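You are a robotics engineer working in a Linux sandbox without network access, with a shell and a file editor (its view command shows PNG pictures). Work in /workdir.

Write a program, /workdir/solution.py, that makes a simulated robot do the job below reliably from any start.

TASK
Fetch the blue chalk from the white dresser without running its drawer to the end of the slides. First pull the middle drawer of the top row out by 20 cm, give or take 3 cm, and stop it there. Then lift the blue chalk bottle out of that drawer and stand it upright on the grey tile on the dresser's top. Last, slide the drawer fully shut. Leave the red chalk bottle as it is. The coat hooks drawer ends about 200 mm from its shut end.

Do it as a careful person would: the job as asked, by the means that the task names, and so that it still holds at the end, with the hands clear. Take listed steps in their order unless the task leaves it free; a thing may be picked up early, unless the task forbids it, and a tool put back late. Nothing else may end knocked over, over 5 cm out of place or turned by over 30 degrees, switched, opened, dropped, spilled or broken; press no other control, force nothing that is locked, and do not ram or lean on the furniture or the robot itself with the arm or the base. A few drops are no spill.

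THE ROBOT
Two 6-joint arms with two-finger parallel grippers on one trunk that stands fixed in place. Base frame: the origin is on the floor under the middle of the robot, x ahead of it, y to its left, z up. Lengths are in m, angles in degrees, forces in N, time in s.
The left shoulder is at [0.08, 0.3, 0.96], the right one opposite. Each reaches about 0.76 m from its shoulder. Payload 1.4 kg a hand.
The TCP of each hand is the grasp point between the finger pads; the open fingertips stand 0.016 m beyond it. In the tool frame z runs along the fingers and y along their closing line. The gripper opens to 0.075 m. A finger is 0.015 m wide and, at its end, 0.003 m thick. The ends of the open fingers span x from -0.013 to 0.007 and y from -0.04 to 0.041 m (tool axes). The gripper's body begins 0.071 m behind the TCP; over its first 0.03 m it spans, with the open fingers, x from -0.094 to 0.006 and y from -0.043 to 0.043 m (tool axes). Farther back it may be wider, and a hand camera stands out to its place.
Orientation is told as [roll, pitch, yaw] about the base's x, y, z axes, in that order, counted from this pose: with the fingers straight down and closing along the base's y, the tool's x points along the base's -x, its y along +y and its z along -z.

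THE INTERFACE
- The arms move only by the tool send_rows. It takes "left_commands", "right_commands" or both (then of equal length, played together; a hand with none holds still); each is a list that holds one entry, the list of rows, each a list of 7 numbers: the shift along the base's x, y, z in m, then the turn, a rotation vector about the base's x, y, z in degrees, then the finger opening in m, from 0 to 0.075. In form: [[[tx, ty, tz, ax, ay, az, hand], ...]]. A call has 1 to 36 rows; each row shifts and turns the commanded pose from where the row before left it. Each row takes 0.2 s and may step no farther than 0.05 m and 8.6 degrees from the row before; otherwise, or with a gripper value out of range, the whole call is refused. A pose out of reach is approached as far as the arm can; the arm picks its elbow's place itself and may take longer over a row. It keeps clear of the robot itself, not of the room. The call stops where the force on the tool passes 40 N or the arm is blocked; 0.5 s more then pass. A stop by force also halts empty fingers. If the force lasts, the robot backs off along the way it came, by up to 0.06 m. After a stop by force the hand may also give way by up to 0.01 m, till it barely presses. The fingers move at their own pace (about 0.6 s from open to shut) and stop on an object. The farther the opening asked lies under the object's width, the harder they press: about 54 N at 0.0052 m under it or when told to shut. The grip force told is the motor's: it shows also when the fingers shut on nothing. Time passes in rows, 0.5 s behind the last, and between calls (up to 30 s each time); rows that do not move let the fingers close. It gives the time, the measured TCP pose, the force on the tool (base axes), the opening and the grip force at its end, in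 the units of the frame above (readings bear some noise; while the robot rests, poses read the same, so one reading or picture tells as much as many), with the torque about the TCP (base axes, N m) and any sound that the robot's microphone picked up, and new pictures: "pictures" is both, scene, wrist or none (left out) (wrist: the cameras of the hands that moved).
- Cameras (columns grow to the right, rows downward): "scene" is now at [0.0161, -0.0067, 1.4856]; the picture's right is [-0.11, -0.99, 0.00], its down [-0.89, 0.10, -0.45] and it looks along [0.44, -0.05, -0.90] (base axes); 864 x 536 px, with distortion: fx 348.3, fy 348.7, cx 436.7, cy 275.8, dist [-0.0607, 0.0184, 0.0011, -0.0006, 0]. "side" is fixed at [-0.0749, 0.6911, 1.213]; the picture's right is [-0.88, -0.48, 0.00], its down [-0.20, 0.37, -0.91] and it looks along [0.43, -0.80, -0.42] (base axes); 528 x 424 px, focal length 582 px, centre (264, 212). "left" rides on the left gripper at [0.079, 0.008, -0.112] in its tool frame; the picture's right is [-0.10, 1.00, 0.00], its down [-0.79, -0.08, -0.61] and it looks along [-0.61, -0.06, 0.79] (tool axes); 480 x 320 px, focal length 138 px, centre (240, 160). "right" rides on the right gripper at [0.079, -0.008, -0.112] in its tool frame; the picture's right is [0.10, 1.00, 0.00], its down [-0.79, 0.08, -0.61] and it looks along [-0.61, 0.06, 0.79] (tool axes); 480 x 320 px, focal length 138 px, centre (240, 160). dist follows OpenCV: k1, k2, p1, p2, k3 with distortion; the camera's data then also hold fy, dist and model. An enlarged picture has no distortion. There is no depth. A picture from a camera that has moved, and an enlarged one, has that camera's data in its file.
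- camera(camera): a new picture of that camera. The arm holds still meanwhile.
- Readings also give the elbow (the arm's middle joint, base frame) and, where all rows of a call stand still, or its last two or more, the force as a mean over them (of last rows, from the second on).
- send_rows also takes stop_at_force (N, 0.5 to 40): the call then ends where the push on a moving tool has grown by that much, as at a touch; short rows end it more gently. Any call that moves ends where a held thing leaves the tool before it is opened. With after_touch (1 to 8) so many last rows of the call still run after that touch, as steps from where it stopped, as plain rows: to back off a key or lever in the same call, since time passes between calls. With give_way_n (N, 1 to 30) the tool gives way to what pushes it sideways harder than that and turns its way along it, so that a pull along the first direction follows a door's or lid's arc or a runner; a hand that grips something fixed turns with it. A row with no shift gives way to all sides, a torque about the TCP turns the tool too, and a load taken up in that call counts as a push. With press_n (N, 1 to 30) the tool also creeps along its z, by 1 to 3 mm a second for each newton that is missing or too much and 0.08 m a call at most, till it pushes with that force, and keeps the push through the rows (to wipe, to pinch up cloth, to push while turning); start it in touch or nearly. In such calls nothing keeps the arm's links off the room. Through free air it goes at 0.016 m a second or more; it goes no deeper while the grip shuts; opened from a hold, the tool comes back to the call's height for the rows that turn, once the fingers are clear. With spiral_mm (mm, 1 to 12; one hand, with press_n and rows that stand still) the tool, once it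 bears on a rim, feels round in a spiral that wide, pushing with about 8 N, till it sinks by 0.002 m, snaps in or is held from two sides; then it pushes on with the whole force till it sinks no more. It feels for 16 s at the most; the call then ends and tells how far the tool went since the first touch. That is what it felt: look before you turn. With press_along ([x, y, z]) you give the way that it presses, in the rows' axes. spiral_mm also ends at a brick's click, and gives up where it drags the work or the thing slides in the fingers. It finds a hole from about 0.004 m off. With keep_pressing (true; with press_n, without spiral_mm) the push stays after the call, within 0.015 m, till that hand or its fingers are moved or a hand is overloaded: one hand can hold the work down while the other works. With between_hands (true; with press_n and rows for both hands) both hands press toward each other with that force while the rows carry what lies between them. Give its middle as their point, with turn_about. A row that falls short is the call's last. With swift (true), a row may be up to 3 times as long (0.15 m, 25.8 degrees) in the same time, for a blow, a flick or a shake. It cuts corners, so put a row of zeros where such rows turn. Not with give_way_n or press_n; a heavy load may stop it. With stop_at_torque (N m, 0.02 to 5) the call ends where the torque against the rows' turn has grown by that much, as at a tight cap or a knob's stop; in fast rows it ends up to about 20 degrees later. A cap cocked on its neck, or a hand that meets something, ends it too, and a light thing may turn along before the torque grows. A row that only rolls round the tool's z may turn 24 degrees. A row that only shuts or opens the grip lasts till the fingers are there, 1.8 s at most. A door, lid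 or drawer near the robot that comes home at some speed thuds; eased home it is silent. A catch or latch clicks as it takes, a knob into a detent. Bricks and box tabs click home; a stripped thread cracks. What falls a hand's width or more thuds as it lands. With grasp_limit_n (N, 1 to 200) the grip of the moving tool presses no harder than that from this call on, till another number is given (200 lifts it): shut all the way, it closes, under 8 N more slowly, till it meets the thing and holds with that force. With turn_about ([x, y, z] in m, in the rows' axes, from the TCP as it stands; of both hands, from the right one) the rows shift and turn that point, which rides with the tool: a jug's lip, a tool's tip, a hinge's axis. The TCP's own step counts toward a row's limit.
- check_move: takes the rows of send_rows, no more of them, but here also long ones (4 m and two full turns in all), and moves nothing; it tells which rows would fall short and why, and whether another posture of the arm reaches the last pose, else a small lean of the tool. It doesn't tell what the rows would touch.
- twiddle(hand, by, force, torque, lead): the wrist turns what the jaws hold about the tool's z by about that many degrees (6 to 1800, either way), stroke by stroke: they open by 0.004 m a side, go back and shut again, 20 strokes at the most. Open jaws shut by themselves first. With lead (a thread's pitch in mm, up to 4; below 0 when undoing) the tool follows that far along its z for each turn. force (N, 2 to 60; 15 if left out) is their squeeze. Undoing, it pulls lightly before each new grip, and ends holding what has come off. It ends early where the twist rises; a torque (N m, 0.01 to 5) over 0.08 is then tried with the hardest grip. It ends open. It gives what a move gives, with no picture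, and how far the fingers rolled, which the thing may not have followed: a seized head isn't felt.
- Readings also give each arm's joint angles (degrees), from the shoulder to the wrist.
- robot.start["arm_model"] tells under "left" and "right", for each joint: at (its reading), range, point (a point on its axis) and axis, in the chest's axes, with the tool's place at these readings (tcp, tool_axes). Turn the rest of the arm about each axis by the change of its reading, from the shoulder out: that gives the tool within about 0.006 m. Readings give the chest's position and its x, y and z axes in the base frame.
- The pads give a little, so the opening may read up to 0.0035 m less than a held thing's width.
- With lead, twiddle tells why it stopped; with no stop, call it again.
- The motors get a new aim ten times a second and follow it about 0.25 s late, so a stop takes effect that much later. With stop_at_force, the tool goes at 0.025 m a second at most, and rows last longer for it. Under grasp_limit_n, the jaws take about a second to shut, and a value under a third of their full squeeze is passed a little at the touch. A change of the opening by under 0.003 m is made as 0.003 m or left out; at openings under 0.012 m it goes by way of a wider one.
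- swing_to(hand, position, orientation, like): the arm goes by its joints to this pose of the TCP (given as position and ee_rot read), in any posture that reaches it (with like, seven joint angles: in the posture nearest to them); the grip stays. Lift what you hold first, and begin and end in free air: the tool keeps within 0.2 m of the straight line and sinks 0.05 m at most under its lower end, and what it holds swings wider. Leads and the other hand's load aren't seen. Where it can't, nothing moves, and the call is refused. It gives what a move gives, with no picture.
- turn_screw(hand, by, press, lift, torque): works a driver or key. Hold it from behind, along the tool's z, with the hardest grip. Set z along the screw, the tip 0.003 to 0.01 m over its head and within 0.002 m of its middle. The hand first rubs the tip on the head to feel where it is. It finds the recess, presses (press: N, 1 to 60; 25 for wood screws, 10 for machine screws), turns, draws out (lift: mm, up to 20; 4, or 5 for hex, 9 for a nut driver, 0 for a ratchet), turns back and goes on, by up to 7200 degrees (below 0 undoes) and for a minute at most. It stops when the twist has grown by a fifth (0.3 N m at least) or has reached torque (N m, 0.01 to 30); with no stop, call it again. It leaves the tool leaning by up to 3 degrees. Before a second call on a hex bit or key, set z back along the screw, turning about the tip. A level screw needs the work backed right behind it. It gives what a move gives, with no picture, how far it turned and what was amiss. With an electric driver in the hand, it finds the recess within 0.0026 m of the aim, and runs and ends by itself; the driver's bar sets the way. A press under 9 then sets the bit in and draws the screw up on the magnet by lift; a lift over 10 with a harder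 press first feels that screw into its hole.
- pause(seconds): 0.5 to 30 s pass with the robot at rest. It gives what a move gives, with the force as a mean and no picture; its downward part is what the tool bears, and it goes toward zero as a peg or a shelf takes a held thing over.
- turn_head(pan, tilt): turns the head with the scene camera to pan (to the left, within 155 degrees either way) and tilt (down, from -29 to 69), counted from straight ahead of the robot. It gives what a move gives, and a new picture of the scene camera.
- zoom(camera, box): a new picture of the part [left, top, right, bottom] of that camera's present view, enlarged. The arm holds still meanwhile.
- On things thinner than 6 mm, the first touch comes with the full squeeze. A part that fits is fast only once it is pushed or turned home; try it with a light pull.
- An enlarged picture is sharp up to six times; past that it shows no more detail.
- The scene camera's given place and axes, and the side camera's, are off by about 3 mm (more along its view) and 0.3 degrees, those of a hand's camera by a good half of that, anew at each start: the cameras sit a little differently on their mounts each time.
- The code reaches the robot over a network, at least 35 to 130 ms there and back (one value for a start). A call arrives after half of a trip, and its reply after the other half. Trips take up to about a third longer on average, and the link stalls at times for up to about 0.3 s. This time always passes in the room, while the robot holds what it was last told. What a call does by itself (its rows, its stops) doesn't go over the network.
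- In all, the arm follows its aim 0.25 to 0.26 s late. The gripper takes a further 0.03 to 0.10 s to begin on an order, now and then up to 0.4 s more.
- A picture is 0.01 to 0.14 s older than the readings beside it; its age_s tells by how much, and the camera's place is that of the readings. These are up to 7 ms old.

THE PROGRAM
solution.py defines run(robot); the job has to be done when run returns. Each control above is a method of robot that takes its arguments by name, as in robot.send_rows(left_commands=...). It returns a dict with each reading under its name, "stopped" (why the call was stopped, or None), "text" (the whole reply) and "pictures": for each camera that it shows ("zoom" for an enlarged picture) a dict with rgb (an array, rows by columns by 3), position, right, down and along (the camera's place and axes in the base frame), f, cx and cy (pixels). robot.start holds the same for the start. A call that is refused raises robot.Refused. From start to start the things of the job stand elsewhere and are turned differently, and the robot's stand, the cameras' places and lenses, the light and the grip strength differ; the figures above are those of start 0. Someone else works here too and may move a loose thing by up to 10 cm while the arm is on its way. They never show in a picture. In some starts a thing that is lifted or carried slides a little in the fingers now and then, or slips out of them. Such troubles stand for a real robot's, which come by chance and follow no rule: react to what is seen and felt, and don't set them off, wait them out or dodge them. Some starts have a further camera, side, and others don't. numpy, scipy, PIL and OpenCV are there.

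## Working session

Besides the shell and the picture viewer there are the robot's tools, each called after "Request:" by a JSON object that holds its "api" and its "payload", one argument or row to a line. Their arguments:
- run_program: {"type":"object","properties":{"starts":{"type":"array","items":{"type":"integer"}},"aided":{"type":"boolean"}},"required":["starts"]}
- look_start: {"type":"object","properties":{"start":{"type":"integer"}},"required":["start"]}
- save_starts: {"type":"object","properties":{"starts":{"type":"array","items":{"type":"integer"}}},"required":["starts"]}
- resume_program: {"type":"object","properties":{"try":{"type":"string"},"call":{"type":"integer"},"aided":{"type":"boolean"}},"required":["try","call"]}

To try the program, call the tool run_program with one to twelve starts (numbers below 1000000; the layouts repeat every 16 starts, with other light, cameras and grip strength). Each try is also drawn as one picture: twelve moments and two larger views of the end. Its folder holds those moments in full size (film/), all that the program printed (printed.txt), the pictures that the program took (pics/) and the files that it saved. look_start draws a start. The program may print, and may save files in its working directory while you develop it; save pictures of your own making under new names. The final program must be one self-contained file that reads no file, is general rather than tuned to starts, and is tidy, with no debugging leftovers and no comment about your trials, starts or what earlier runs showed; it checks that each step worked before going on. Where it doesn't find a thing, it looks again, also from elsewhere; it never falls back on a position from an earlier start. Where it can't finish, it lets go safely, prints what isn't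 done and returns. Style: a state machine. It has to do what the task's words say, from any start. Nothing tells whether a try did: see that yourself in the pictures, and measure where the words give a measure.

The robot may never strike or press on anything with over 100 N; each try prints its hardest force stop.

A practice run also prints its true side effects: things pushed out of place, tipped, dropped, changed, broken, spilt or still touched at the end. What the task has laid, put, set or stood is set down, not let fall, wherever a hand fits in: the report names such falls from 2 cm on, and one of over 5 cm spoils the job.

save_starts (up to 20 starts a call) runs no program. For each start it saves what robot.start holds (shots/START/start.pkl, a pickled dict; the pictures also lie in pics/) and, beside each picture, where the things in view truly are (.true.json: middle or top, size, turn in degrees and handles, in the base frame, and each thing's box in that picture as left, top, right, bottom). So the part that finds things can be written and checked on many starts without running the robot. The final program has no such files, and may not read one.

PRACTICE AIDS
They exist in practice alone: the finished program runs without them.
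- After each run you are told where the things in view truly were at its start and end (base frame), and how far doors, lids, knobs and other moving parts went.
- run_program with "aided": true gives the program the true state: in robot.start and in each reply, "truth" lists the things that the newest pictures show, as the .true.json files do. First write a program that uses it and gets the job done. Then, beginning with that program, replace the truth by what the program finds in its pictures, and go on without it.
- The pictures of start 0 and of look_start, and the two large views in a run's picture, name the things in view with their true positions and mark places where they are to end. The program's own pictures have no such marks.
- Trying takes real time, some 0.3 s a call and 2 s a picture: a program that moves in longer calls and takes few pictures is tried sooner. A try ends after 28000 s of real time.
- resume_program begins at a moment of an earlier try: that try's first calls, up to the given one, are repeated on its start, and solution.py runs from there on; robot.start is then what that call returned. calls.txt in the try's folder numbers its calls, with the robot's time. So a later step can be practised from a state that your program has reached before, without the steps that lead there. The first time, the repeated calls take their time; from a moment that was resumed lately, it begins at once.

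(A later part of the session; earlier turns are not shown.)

View /workdir/dev/m0.png

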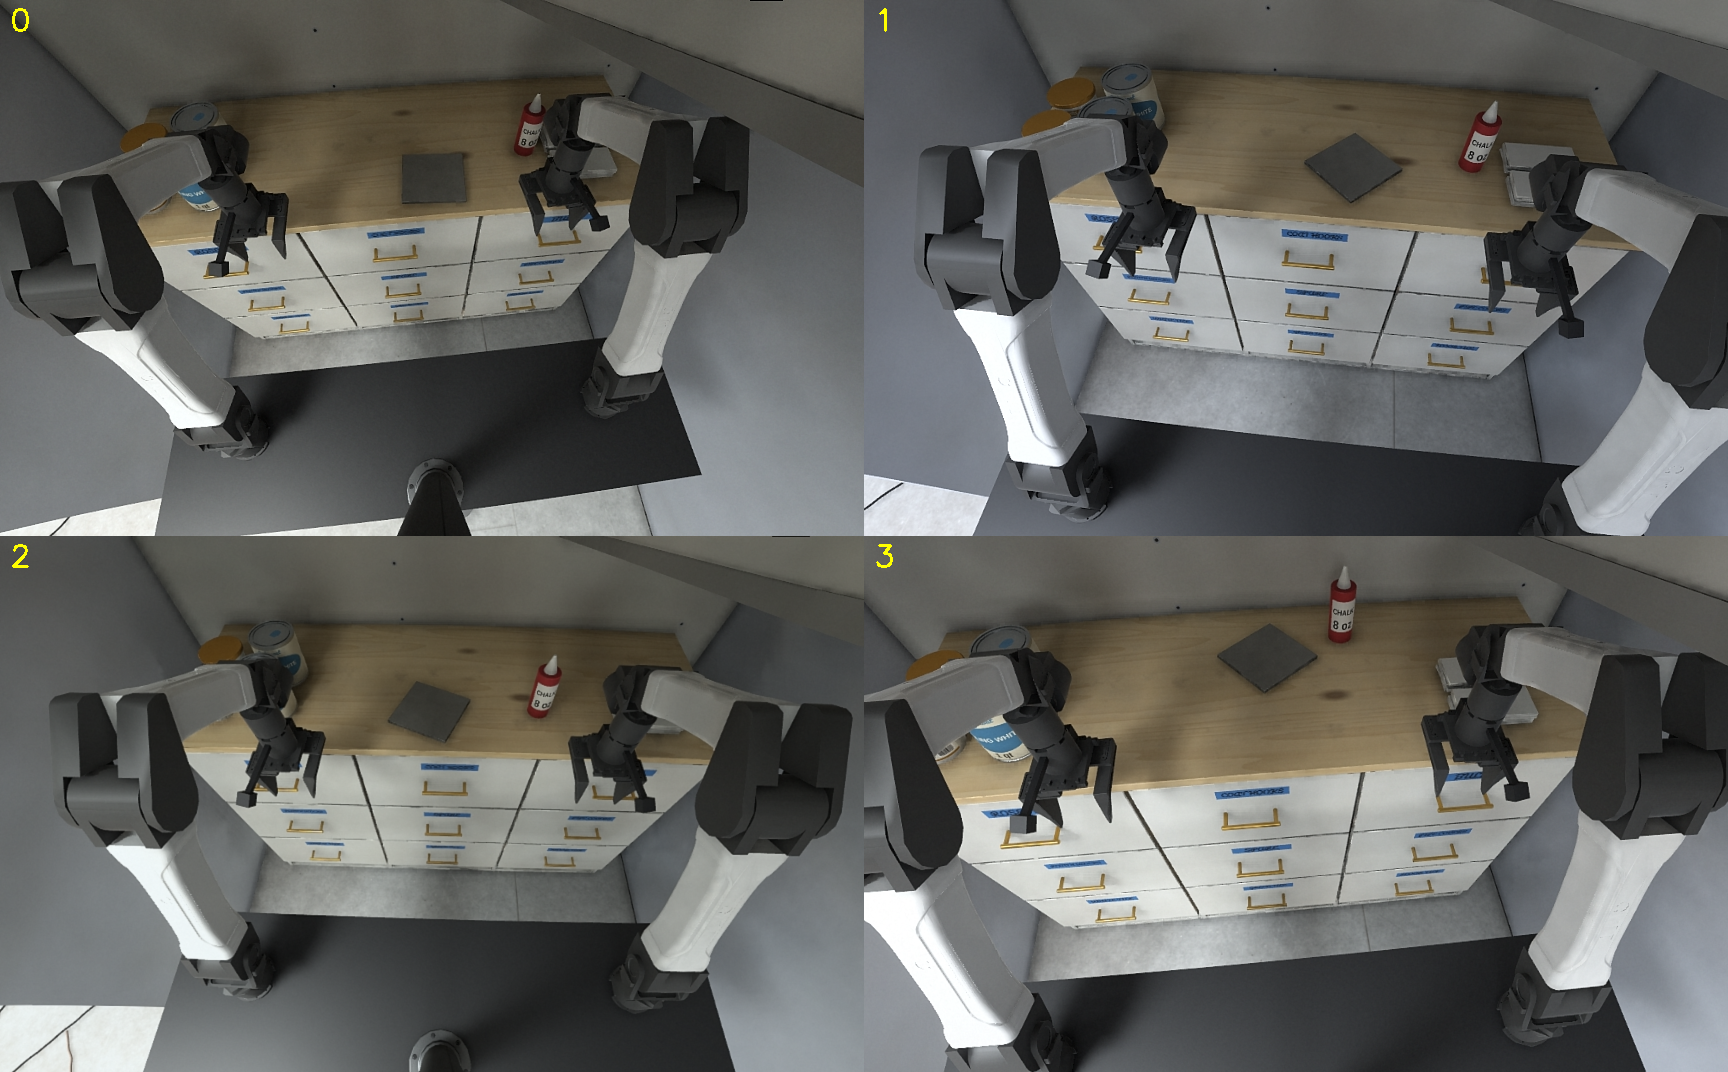

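View /workdir/dev/m1.png

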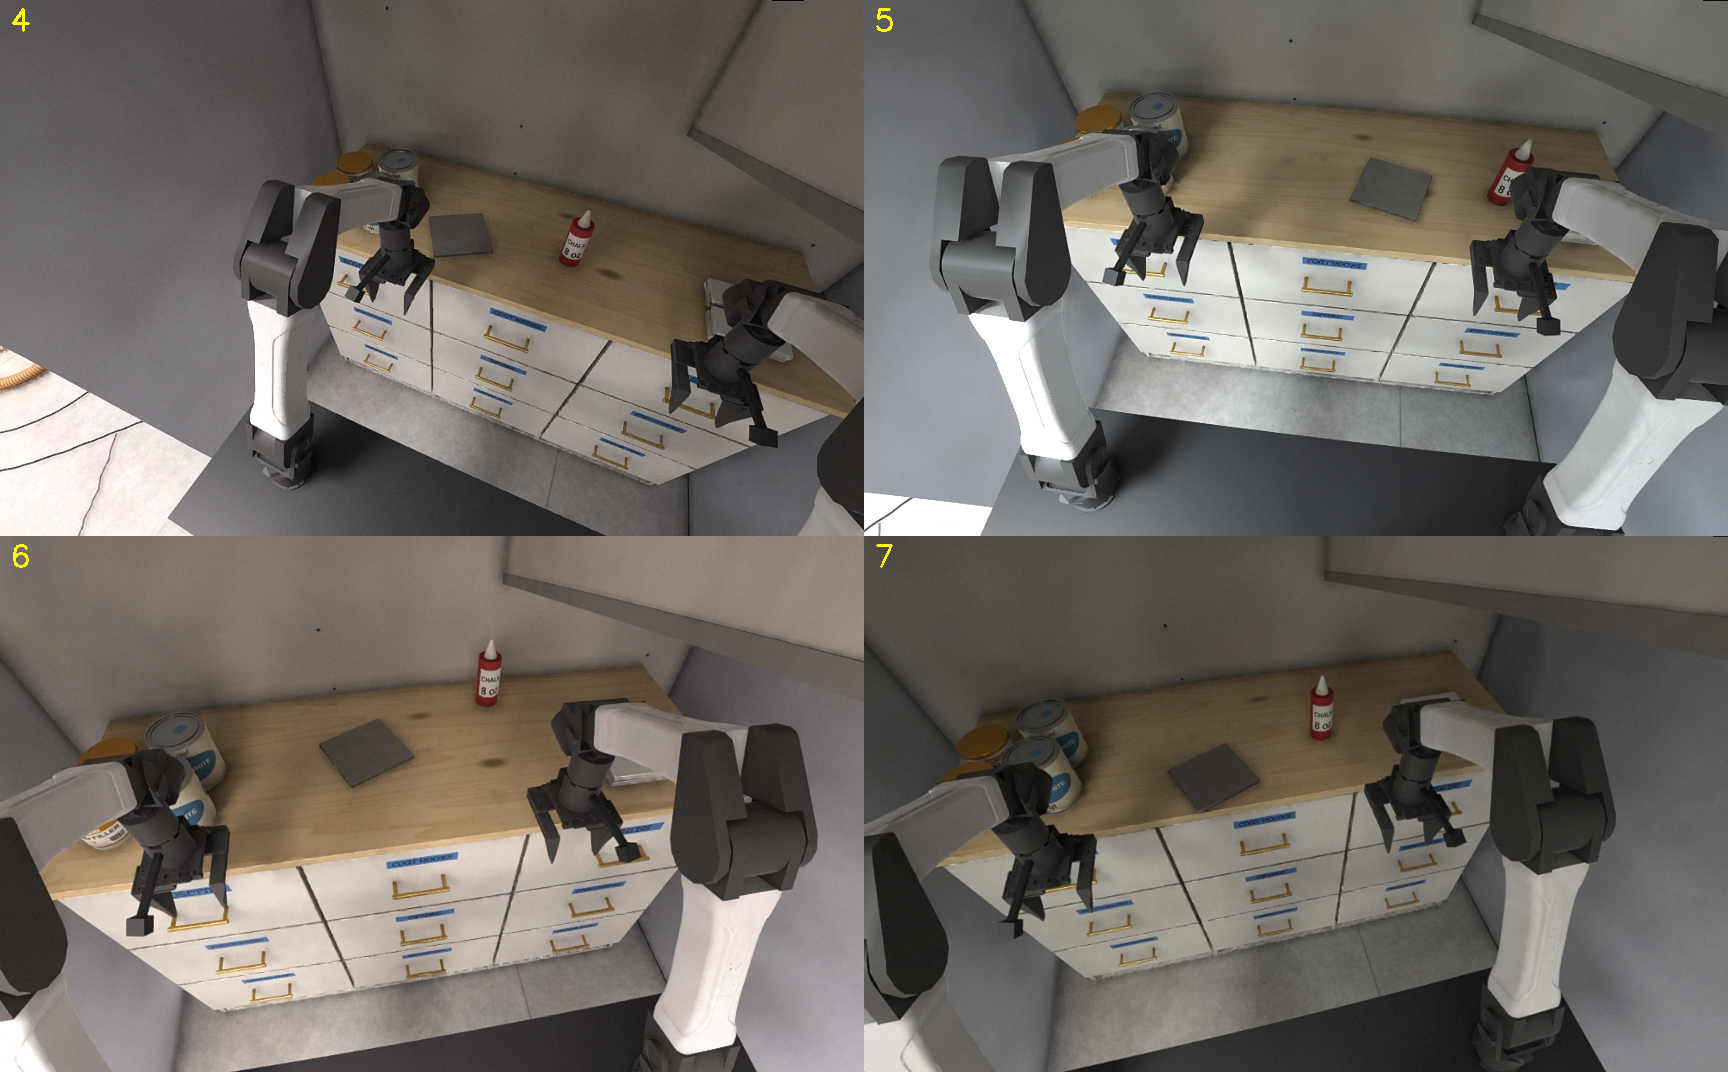

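View /workdir/dev/m2.png

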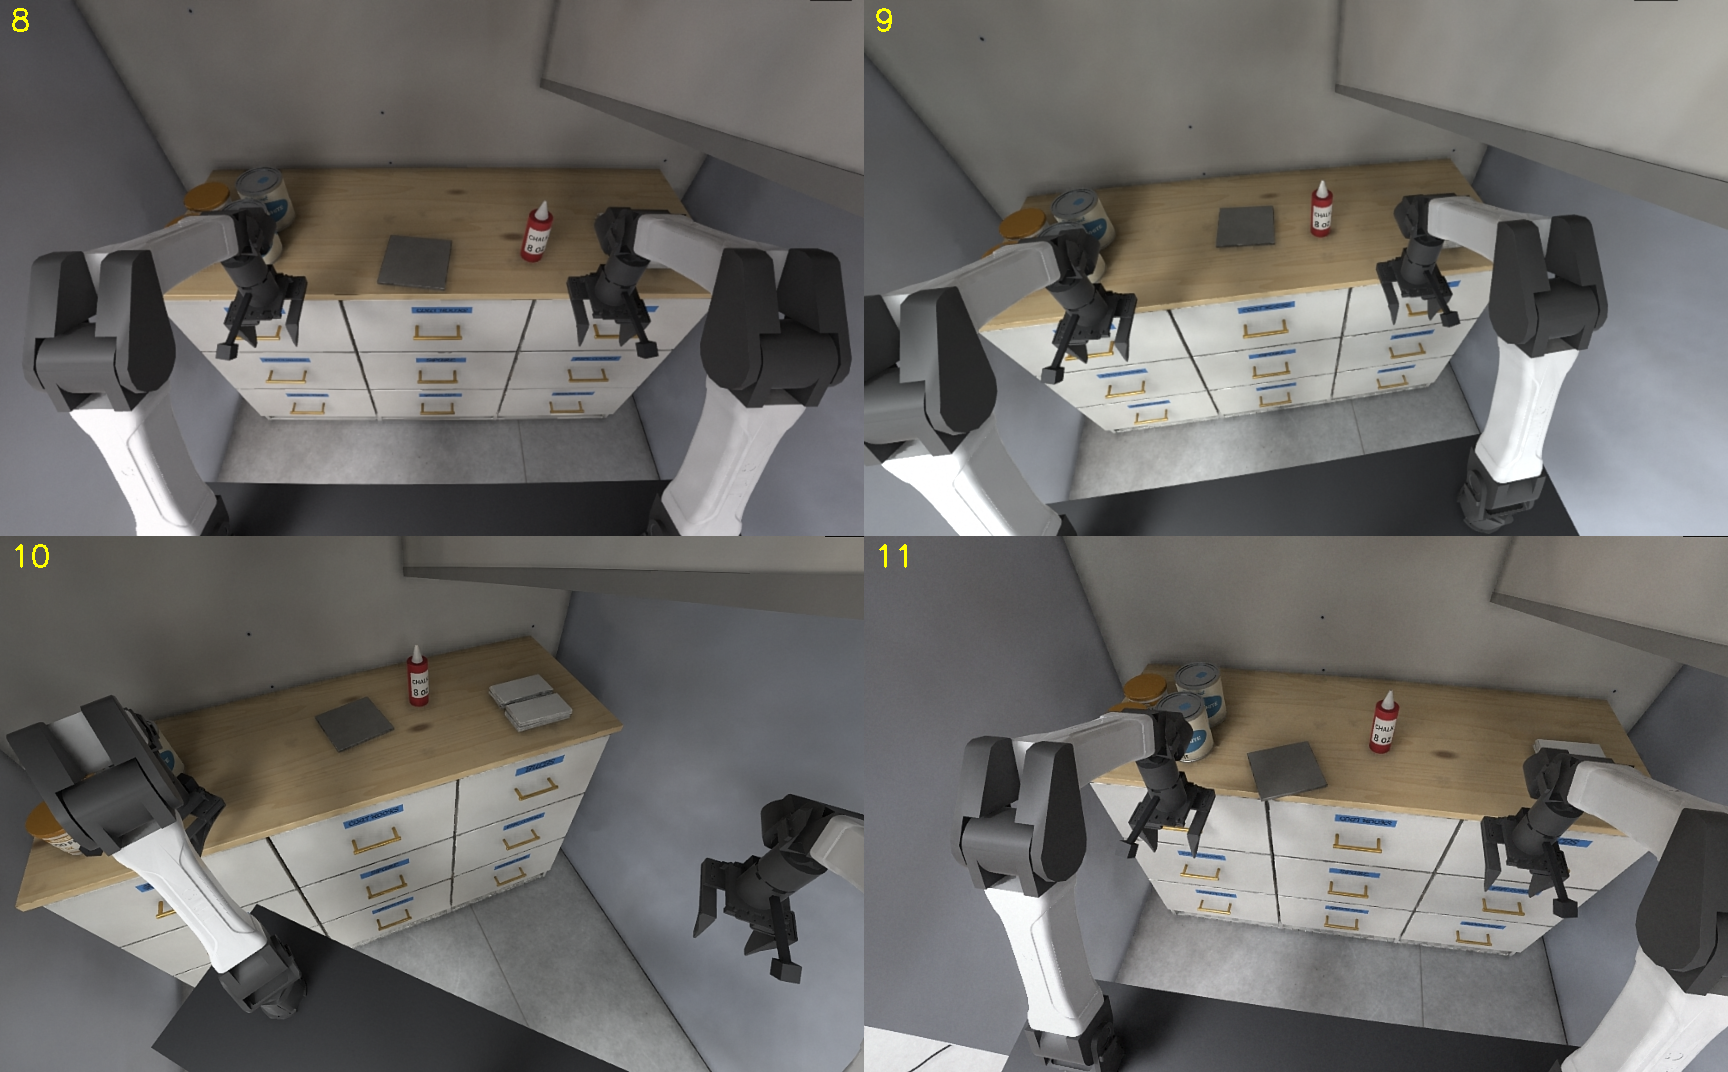

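View /workdir/dev/m3.png

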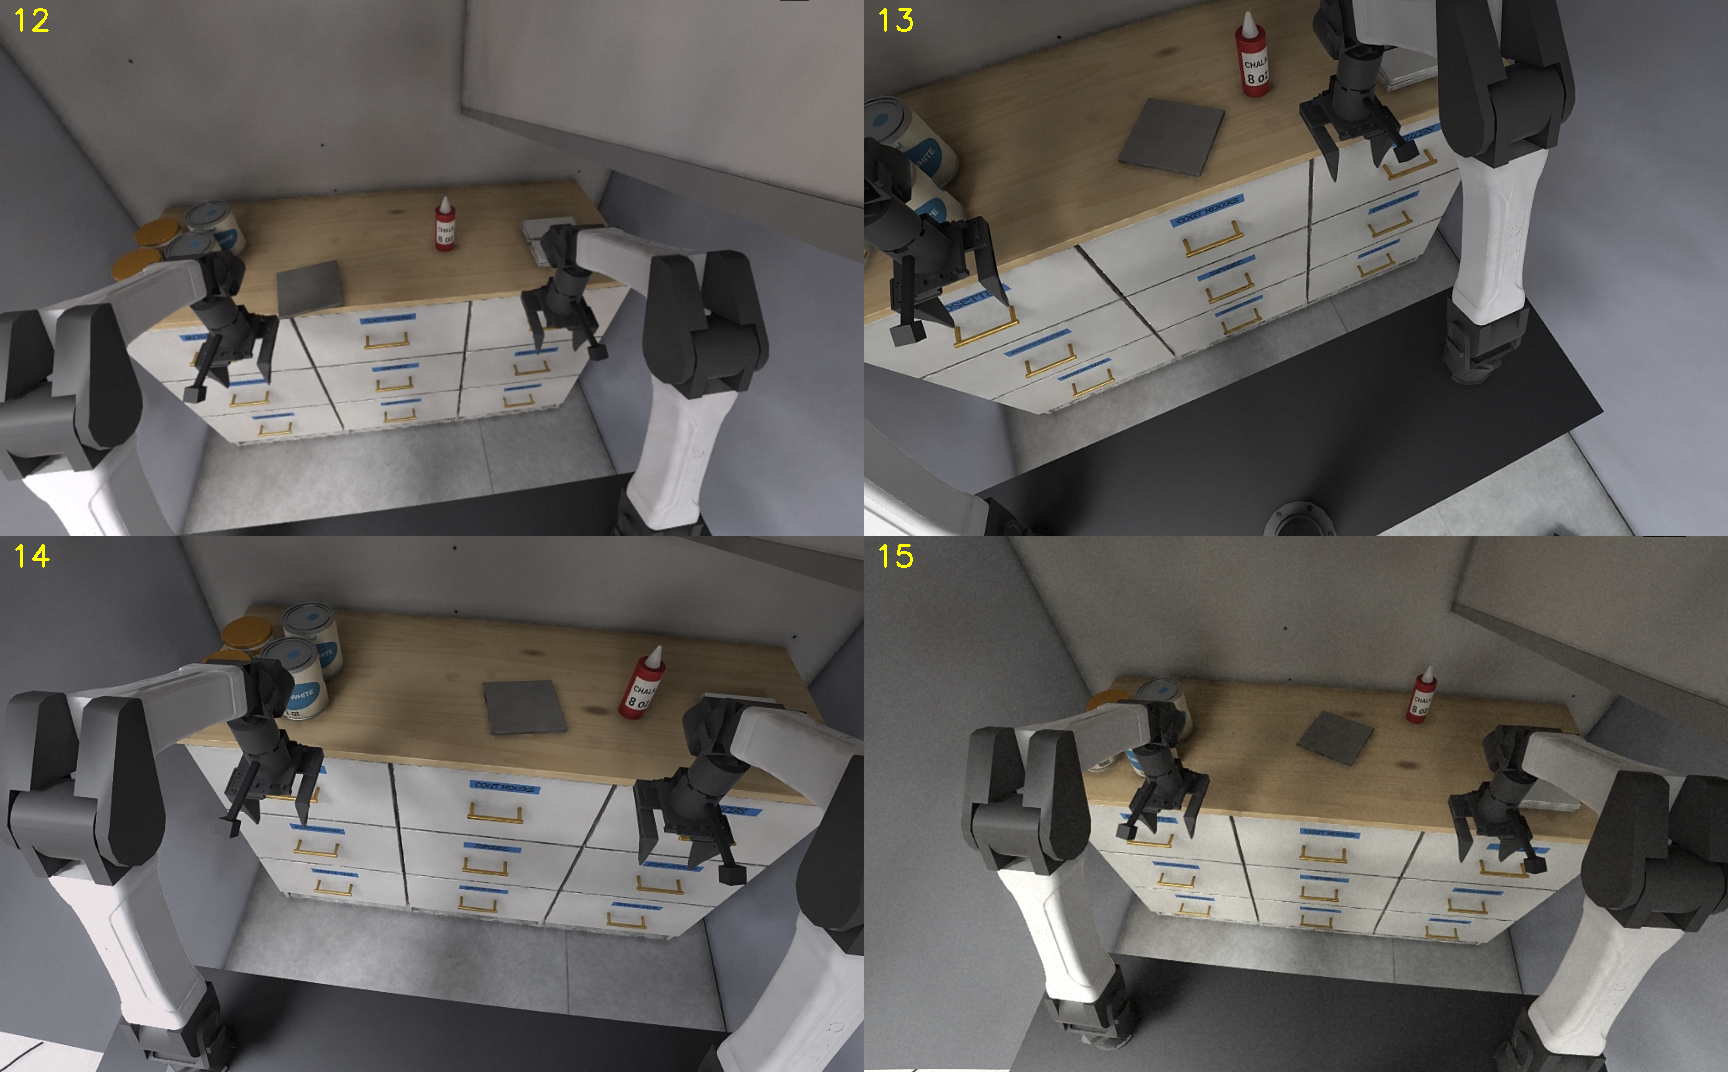

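```bash
cd /workdir; python3 -c "
import json,pickle
for s in range(16):
    T={}
    d=pickle.load(open(f'shots/{s}/start.pkl','rb'))
    print('---',s,d['head pan, tilt'] if 'head pan, tilt' in d else d['text'].split('head pan')[1], d['pictures']['scene']['position'],d['left_position'],d['right_position'], d['text'].split('chest position')[1].split('\n')[0])
    for t in json.load(open(f'shots/{s}/pics/000_scene.true.json'))['things']:
        if t['name']=='wall tile': continue
        print('  ',t['name'],t['centre'],t.get('handles',''),t.get('axis',''),t.get('shut_open',''),t.get('size',''),t.get('yaw',''))
"
```

```text
--- 0 [-6.1, 63.5] [ 0.0161 -0.0067  1.4856] [0.3932, 0.2999, 0.8906] [0.3991, -0.2992, 0.8843] : [0.0, -0.0, 0.96]
   coat hooks drawer [0.647, 0.05, 0.645] [[0.462, 0.05, 0.703]] [-1.0, 0.0, 0.0] [0.0, 0.32]  
   floor tile [0.595, -0.063, 0.844]    [0.15, 0.15, 0.009] -4.0
   chalk bottle [0.67, -0.303, 0.92]    [0.051, 0.051, 0.16] -90.0
   paint tin [0.611, 0.471, 0.901]    [0.106, 0.106, 0.122] -92.0
   bulbs drawer [0.647, -0.386, 0.645] [[0.462, -0.386, 0.703]] [-1.0, 0.0, 0.0] [0.0, 0.32]  
   wood filler tub [0.61, 0.612, 0.882]    [0.104, 0.104, 0.084] -88.0
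   paint tin [0.734, 0.47, 0.901]    [0.106, 0.106, 0.122] -86.0
   rosettes drawer [0.647, 0.486, 0.645] [[0.462, 0.486, 0.703]] [-1.0, 0.0, 0.0] [0.0, 0.32]  
--- 1 [5.8, 57.1] [0.0236 0.007  1.493 ] [0.3992, 0.3002, 0.8849] [0.393, -0.3025, 0.8846] : [-0.0002, 0.0, 0.96]
   coat hooks drawer [0.747, 0.05, 0.645] [[0.562, 0.05, 0.703]] [-1.0, 0.0, 0.0] [0.0, 0.32]  
   floor tile [0.733, -0.029, 0.844]    [0.15, 0.15, 0.009] -45.0
   paint tin [0.711, 0.471, 0.901]    [0.106, 0.106, 0.122] -92.0
   chalk bottle [0.77, -0.283, 0.92]    [0.051, 0.051, 0.16] -90.0
   bulbs drawer [0.747, -0.386, 0.645] [[0.562, -0.386, 0.703]] [-1.0, 0.0, 0.0] [0.0, 0.32]  
   wood filler tub [0.71, 0.612, 0.882]    [0.104, 0.104, 0.084] -88.0
--- 2 [1.6, 60.8] [0.0196 0.0018 1.4886] [0.3935, 0.2999, 0.8881] [0.3981, -0.299, 0.8845] : [0.0001, 0.0, 0.96]
   coat hooks drawer [0.697, 0.0, 0.645] [[0.512, 0.0, 0.703]] [-1.0, 0.0, 0.0] [0.0, 0.32]  
   floor tile [0.658, 0.041, 0.844]    [0.15, 0.15, 0.009] -24.0
   chalk bottle [0.669, -0.22, 0.92]    [0.051, 0.051, 0.16] -90.0
   paint tin [0.661, 0.421, 0.901]    [0.106, 0.106, 0.122] -92.0
   wood filler tub [0.66, 0.562, 0.882]    [0.104, 0.104, 0.084] -88.0
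   bulbs drawer [0.697, -0.436, 0.645] [[0.512, -0.436, 0.703]] [-1.0, 0.0, 0.0] [0.0, 0.32]  
   paint tin [0.784, 0.42, 0.901]    [0.106, 0.106, 0.122] -86.0
   rosettes drawer [0.697, 0.436, 0.645] [[0.512, 0.436, 0.703]] [-1.0, 0.0, 0.0] [0.0, 0.32]  
--- 3 [-5.1, 59.2] [ 0.0213 -0.006   1.4906] [0.3989, 0.2981, 0.8859] [0.3968, -0.3028, 0.8846] : [-0.0001, -0.0001, 0.9601]
   coat hooks drawer [0.647, 0.05, 0.645] [[0.462, 0.05, 0.703]] [-1.0, 0.0, 0.0] [0.0, 0.32]  
   floor tile [0.785, -0.009, 0.844]    [0.15, 0.15, 0.009] 129.0
   paint tin [0.611, 0.471, 0.901]    [0.106, 0.106, 0.122] -92.0
   bulbs drawer [0.647, -0.386, 0.645] [[0.462, -0.386, 0.703]] [-1.0, 0.0, 0.0] [0.0, 0.32]  
   paint tin [0.734, 0.47, 0.901]    [0.106, 0.106, 0.122] -86.0
   wood filler tub [0.61, 0.612, 0.882]    [0.104, 0.104, 0.084] -88.0
   rosettes drawer [0.647, 0.486, 0.645] [[0.462, 0.486, 0.703]] [-1.0, 0.0, 0.0] [0.0, 0.32]  
--- 4 [23.3, 49.8] [0.0249 0.0305 1.5024] [0.3986, 0.2995, 0.8852] [0.3976, -0.302, 0.8837] : [-0.0, -0.0001, 0.96]
   coat hooks drawer [0.697, 0.05, 0.645] [[0.512, 0.05, 0.703]] [-1.0, 0.0, 0.0] [0.0, 0.32]  
   floor tile [0.693, 0.251, 0.844]    [0.15, 0.15, 0.009] 119.0
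   paint tin [0.661, 0.471, 0.901]    [0.106, 0.106, 0.122] -92.0
   bulbs drawer [0.697, -0.386, 0.645] [[0.512, -0.386, 0.703]] [-1.0, 0.0, 0.0] [0.0, 0.32]  
   wood filler tub [0.66, 0.612, 0.882]    [0.104, 0.104, 0.084] -88.0
   chalk bottle [0.72, -0.034, 0.92]    [0.051, 0.051, 0.16] -90.0
   paint tin [0.784, 0.47, 0.901]    [0.106, 0.106, 0.122] -86.0
   rosettes drawer [0.697, 0.486, 0.645] [[0.512, 0.486, 0.703]] [-1.0, 0.0, 0.0] [0.0, 0.32]  
--- 5 [7.0, 56.3] [0.0242 0.0086 1.494 ] [0.3978, 0.2969, 0.8851] [0.397, -0.2975, 0.8846] : [0.0001, -0.0001, 0.9601]
   coat hooks drawer [0.697, 0.0, 0.645] [[0.512, 0.0, 0.703]] [-1.0, 0.0, 0.0] [0.0, 0.32]  
   floor tile [0.715, -0.122, 0.844]    [0.15, 0.15, 0.009] 163.0
   paint tin [0.661, 0.421, 0.901]    [0.106, 0.106, 0.122] -92.0
   chalk bottle [0.72, -0.362, 0.92]    [0.051, 0.051, 0.16] -90.0
   wood filler tub [0.66, 0.562, 0.882]    [0.104, 0.104, 0.084] -88.0
   paint tin [0.784, 0.42, 0.901]    [0.106, 0.106, 0.122] -86.0
   rosettes drawer [0.697, 0.436, 0.645] [[0.512, 0.436, 0.703]] [-1.0, 0.0, 0.0] [0.0, 0.32]  
   bulbs drawer [0.697, -0.436, 0.645] [[0.512, -0.436, 0.703]] [-1.0, 0.0, 0.0] [0.0, 0.32]  
--- 6 [-9.1, 51.5] [ 0.0287 -0.0119  1.5002] [0.3973, 0.3024, 0.8851] [0.3971, -0.3029, 0.8844] : [0.0002, 0.0, 0.9601]
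   coat hooks drawer [0.647, -0.05, 0.645] [[0.462, -0.05, 0.703]] [-1.0, 0.0, 0.0] [0.0, 0.32]  
   floor tile [0.74, 0.024, 0.844]    [0.15, 0.15, 0.009] -155.0
   paint tin [0.611, 0.371, 0.901]    [0.106, 0.106, 0.122] -92.0
   wood filler tub [0.61, 0.512, 0.882]    [0.104, 0.104, 0.084] -88.0
   paint tin [0.734, 0.37, 0.901]    [0.106, 0.106, 0.122] -86.0
   rosettes drawer [0.647, 0.386, 0.645] [[0.462, 0.386, 0.703]] [-1.0, 0.0, 0.0] [0.0, 0.32]  
   bulbs drawer [0.647, -0.486, 0.645] [[0.462, -0.486, 0.703]] [-1.0, 0.0, 0.0] [0.0, 0.32]  
   wood filler tub [0.729, 0.512, 0.882]    [0.104, 0.104, 0.084] -86.0
--- 7 [-12.8, 51.3] [ 0.0288 -0.017   1.499 ] [0.3974, 0.3006, 0.8852] [0.3975, -0.2981, 0.8843] : [-0.0001, -0.0, 0.9598]
   coat hooks drawer [0.747, -0.05, 0.645] [[0.562, -0.05, 0.703]] [-1.0, 0.0, 0.0] [0.0, 0.32]  
   floor tile [0.683, 0.035, 0.844]    [0.15, 0.15, 0.009] 24.0
   paint tin [0.711, 0.371, 0.901]    [0.106, 0.106, 0.122] -92.0
   wood filler tub [0.71, 0.512, 0.882]    [0.104, 0.104, 0.084] -88.0
   chalk bottle [0.77, -0.23, 0.92]    [0.051, 0.051, 0.16] -90.0
   rosettes drawer [0.747, 0.386, 0.645] [[0.562, 0.386, 0.703]] [-1.0, 0.0, 0.0] [0.0, 0.32]  
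   paint tin [0.834, 0.37, 0.901]    [0.106, 0.106, 0.122] -86.0
--- 8 [-0.5, 50.1] [ 3.090e-02 -6.000e-04  1.502e+00] [0.3968, 0.3023, 0.8853] [0.3966, -0.3025, 0.8843] : [0.0001, -0.0001, 0.9601]
   coat hooks drawer [0.697, 0.0, 0.645] [[0.512, 0.0, 0.703]] [-1.0, 0.0, 0.0] [0.0, 0.32]  
   floor tile [0.63, 0.049, 0.844]    [0.15, 0.15, 0.009] -98.0
   chalk bottle [0.653, -0.22, 0.92]    [0.051, 0.051, 0.16] -90.0
   paint tin [0.661, 0.421, 0.901]    [0.106, 0.106, 0.122] -92.0
   wood filler tub [0.66, 0.562, 0.882]    [0.104, 0.104, 0.084] -88.0
   paint tin [0.784, 0.42, 0.901]    [0.106, 0.106, 0.122] -86.0
   bulbs drawer [0.697, -0.436, 0.645] [[0.512, -0.436, 0.703]] [-1.0, 0.0, 0.0] [0.0, 0.32]  
   rosettes drawer [0.697, 0.436, 0.645] [[0.512, 0.436, 0.703]] [-1.0, 0.0, 0.0] [0.0, 0.32]  
--- 9 [-8.7, 49.9] [ 0.0303 -0.0117  1.5023] [0.3955, 0.3029, 0.8878] [0.3972, -0.3027, 0.8843] : [-0.0001, -0.0, 0.96]
   coat hooks drawer [0.697, 0.0, 0.645] [[0.512, 0.0, 0.703]] [-1.0, 0.0, 0.0] [0.0, 0.32]  
   floor tile [0.766, 0.02, 0.844]    [0.15, 0.15, 0.009] 176.0
   paint tin [0.661, 0.421, 0.901]    [0.106, 0.106, 0.122] -92.0
   chalk bottle [0.72, -0.173, 0.92]    [0.051, 0.051, 0.16] -90.0
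   wood filler tub [0.66, 0.562, 0.882]    [0.104, 0.104, 0.084] -88.0
   paint tin [0.784, 0.42, 0.901]    [0.106, 0.106, 0.122] -86.0
   bulbs drawer [0.697, -0.436, 0.645] [[0.512, -0.436, 0.703]] [-1.0, 0.0, 0.0] [0.0, 0.32]  
   rosettes drawer [0.697, 0.436, 0.645] [[0.512, 0.436, 0.703]] [-1.0, 0.0, 0.0] [0.0, 0.32]  
--- 10 [23.4, 52.4] [0.0226 0.0297 1.4989] [0.1885, 0.6273, 0.883] [0.3974, -0.3024, 0.8844] : [0.0001, 0.0, 0.96]
   coat hooks drawer [0.563, 0.493, 0.645] [[0.433, 0.362, 0.703]] [-0.71, -0.71, 0.0] [0.0, 0.32]  
   floor tile [0.654, 0.531, 0.844]    [0.15, 0.15, 0.009] 146.0
   paint tin [0.241, 0.765, 0.901]    [0.106, 0.106, 0.122] -47.0
   wood filler tub [0.14, 0.864, 0.882]    [0.104, 0.104, 0.084] -43.0
   paint tin [0.328, 0.851, 0.901]    [0.106, 0.106, 0.122] -41.0
   rosettes drawer [0.255, 0.801, 0.645] [[0.124, 0.67, 0.703]] [-0.71, -0.71, 0.0] [0.0, 0.32]  
   wood filler tub [0.225, 0.948, 0.882]    [0.104, 0.104, 0.084] -41.0
--- 11 [7.2, 51.7] [0.0288 0.0094 1.4999] [0.3985, 0.2979, 0.8857] [0.3946, -0.3028, 0.8845] : [0.0001, 0.0, 0.9599]
   coat hooks drawer [0.747, -0.05, 0.645] [[0.562, -0.05, 0.703]] [-1.0, 0.0, 0.0] [0.0, 0.32]  
   floor tile [0.661, 0.132, 0.844]    [0.15, 0.15, 0.009] 114.0
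   paint tin [0.711, 0.371, 0.901]    [0.106, 0.106, 0.122] -92.0
   wood filler tub [0.71, 0.512, 0.882]    [0.104, 0.104, 0.084] -88.0
   rosettes drawer [0.747, 0.386, 0.645] [[0.562, 0.386, 0.703]] [-1.0, 0.0, 0.0] [0.0, 0.32]  
   chalk bottle [0.77, -0.08, 0.92]    [0.051, 0.051, 0.16] -90.0
   paint tin [0.834, 0.37, 0.901]    [0.106, 0.106, 0.122] -86.0
--- 12 [-7.1, 46.4] [ 0.0335 -0.0099  1.507 ] [0.397, 0.3006, 0.8849] [0.3974, -0.3001, 0.8844] : [-0.0001, -0.0, 0.9599]
   coat hooks drawer [0.747, 0.05, 0.645] [[0.562, 0.05, 0.703]] [-1.0, 0.0, 0.0] [0.0, 0.32]  
   floor tile [0.655, 0.222, 0.844]    [0.15, 0.15, 0.009] -79.0
   paint tin [0.711, 0.471, 0.901]    [0.106, 0.106, 0.122] -92.0
   chalk bottle [0.77, -0.125, 0.92]    [0.051, 0.051, 0.16] -90.0
   bulbs drawer [0.747, -0.386, 0.645] [[0.562, -0.386, 0.703]] [-1.0, 0.0, 0.0] [0.0, 0.32]  
   wood filler tub [0.71, 0.612, 0.882]    [0.104, 0.104, 0.084] -88.0
--- 13 [-24.1, 65.2] [ 0.0092 -0.0247  1.4838] [0.3987, 0.3019, 0.8855] [0.3984, -0.2994, 0.8846] : [0.0001, 0.0, 0.9601]
   coat hooks drawer [0.647, -0.05, 0.645] [[0.462, -0.05, 0.703]] [-1.0, 0.0, 0.0] [0.0, 0.32]  
   floor tile [0.62, -0.051, 0.844]    [0.15, 0.15, 0.009] 53.0
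   paint tin [0.611, 0.371, 0.901]    [0.106, 0.106, 0.122] -92.0
   chalk bottle [0.67, -0.23, 0.92]    [0.051, 0.051, 0.16] -90.0
   wood filler tub [0.61, 0.512, 0.882]    [0.104, 0.104, 0.084] -88.0
   paint tin [0.734, 0.37, 0.901]    [0.106, 0.106, 0.122] -86.0
   rosettes drawer [0.647, 0.386, 0.645] [[0.462, 0.386, 0.703]] [-1.0, 0.0, 0.0] [0.0, 0.32]  
   wood filler tub [0.729, 0.512, 0.882]    [0.104, 0.104, 0.084] -86.0
   bulbs drawer [0.647, -0.486, 0.645] [[0.462, -0.486, 0.703]] [-1.0, 0.0, 0.0] [0.0, 0.32]  
--- 14 [6.8, 55.5] [0.0251 0.0084 1.495 ] [0.3939, 0.3028, 0.8909] [0.397, -0.3033, 0.8847] : [-0.0, -0.0, 0.96]
   coat hooks drawer [0.747, -0.05, 0.645] [[0.562, -0.05, 0.703]] [-1.0, 0.0, 0.0] [0.0, 0.32]  
   floor tile [0.751, -0.083, 0.844]    [0.15, 0.15, 0.009] 101.0
   paint tin [0.711, 0.371, 0.901]    [0.106, 0.106, 0.122] -92.0
   chalk bottle [0.77, -0.306, 0.92]    [0.051, 0.051, 0.16] -90.0
   wood filler tub [0.71, 0.512, 0.882]    [0.104, 0.104, 0.084] -88.0
   rosettes drawer [0.747, 0.386, 0.645] [[0.562, 0.386, 0.703]] [-1.0, 0.0, 0.0] [0.0, 0.32]  
   paint tin [0.834, 0.37, 0.901]    [0.106, 0.106, 0.122] -86.0
--- 15 [5.8, 53.8] [0.0269 0.0074 1.4972] [0.3981, 0.3031, 0.8856] [0.3983, -0.2995, 0.8846] : [-0.0001, -0.0002, 0.9599]
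   coat hooks drawer [0.647, 0.0, 0.645] [[0.462, 0.0, 0.703]] [-1.0, 0.0, 0.0] [0.0, 0.32]  
   floor tile [0.741, -0.009, 0.844]    [0.15, 0.15, 0.009] -113.0
   paint tin [0.611, 0.421, 0.901]    [0.106, 0.106, 0.122] -92.0
   wood filler tub [0.61, 0.562, 0.882]    [0.104, 0.104, 0.084] -88.0
   paint tin [0.734, 0.42, 0.901]    [0.106, 0.106, 0.122] -86.0
   rosettes drawer [0.647, 0.436, 0.645] [[0.462, 0.436, 0.703]] [-1.0, 0.0, 0.0] [0.0, 0.32]  
   bulbs drawer [0.647, -0.436, 0.645] [[0.462, -0.436, 0.703]] [-1.0, 0.0, 0.0] [0.0, 0.32]  
   wood filler tub [0.729, 0.562, 0.882]    [0.104, 0.104, 0.084] -86.0
```

```bash
cd /workdir; cat > dev/kin.py <<'EOF'
import numpy as np, pickle, json, cv2
from scipy.spatial.transform import Rotation as Rot
def load(s): return pickle.load(open(f'/workdir/shots/{s}/start.pkl','rb'))
def truth(s,c='scene'): return json.load(open(f'/workdir/shots/{s}/pics/000_{c}.true.json'))['things']
def K(p): return np.array([[p['f'],0,p['cx']],[0,p.get('fy',p['f']),p['cy']],[0,0,1.]])
def D(p): return np.array(p.get('dist',np.zeros(5)),float)
def Rc(p): return np.array([p['right'],p['down'],p['along']],float)
def proj(p,X):
    X=np.atleast_2d(X).astype(float); c=(X-np.array(p['position']))@Rc(p).T
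    return cv2.projectPoints(c,np.zeros(3),np.zeros(3),K(p),D(p))[0].reshape(-1,2)
def rays(p,uv):
    n=cv2.undistortPoints(np.array(uv,float).reshape(-1,1,2),K(p),D(p)).reshape(-1,2)
    d=np.c_[n,np.ones(len(n))]@Rc(p); return d/np.linalg.norm(d,axis=1,keepdims=True)
def onz(p,uv,z):
    d=rays(p,uv); o=np.array(p['position']); return o+d*((z-o[2])/d[:,2])[:,None]
def onx(p,uv,x):
    d=rays(p,uv); o=np.array(p['position']); return o+d*((x-o[0])/d[:,0])[:,None]
def tri(pa,ua,pb,ub):
    A=np.zeros((3,3));b=np.zeros(3)
    for p,u in ((pa,ua),(pb,ub)):
        d=rays(p,[u])[0]; M=np.eye(3)-np.outer(d,d); A+=M; b+=M@np.array(p['position'])
    return np.linalg.solve(A,b)
EOF
python3 -c "
import sys; sys.path.insert(0,'dev')
from kin import *
np.set_printoptions(precision=3,suppress=True)
d=load(0); p=d['pictures']['scene']
print(onz(p,[[225,378],[590,338],[700,474],[435,480],[240,440],[610,395]],0.89))
print(onz(p,[[225,378],[590,338],[700,474],[435,480]],0.0))
print(onz(p,[[300,228],[480,212],[330,92]],0.84))
for s in (0,10):
  d=load(s)
  ims=[cv2.resize(d['pictures'][c]['rgb'][:,:,::-1],(720,480) if c!='side' else (598,480),interpolation=cv2.INTER_CUBIC) for c in ('left','right','side')]
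  cv2.imwrite(f'dev/w{s}.png',np.hstack(ims))
cv2.imwrite('dev/a.png',np.vstack([cv2.imread('dev/w0.png'),cv2.imread('dev/w10.png')]))
print(load(10)['text'])
"
```

```text
[[ 0.157  0.34   0.89 ]
 [ 0.16  -0.296  0.89 ]
 [-0.07  -0.405  0.89 ]
 [-0.028  0.     0.89 ]
 [ 0.056  0.302  0.89 ]
 [ 0.061 -0.301  0.89 ]]
[[ 0.367  0.859  0.   ]
 [ 0.375 -0.728  0.   ]
 [-0.198 -1.001  0.   ]
 [-0.094  0.011  0.   ]]
[[ 0.488  0.252  0.84 ]
 [ 0.487 -0.157  0.84 ]
 [ 0.96   0.203  0.84 ]]
t: 0.0
left_position: [0.1885, 0.6273, 0.883]
left_ee_rot: [0.3, 0.4, 0.2]
left_force: [0.4, -0.2, -0.4]
left_ft_torque: [0.05, 0.02, -0.02]
left_width: 0.0751
left_grip_force: 0.1
left_joint angles: [-62.0, 24.6, 0.0, 97.0, 58.3, 90.5, -61.8]
left_elbow: [0.121, 0.415, 1.2001]
right_position: [0.3974, -0.3024, 0.8844]
right_ee_rot: [-0.3, -0.1, 0.1]
right_force: [-0.6, -0.3, 0.2]
right_ft_torque: [-0.01, 0.02, -0.01]
right_width: 0.0751
right_grip_force: 0.0
right_joint angles: [-0.2, 26.8, 0.0, 93.3, 59.8, 90.3, -0.3]
right_elbow: [0.1989, -0.3011, 1.1961]
chest position: [0.0001, 0.0, 0.96]
chest axes: [[1.0, 0.0, 0.0], [0.0, 1.0, 0.0], [0.0, 0.0, 1.0]]
head pan, tilt: [23.4, 52.4]
```

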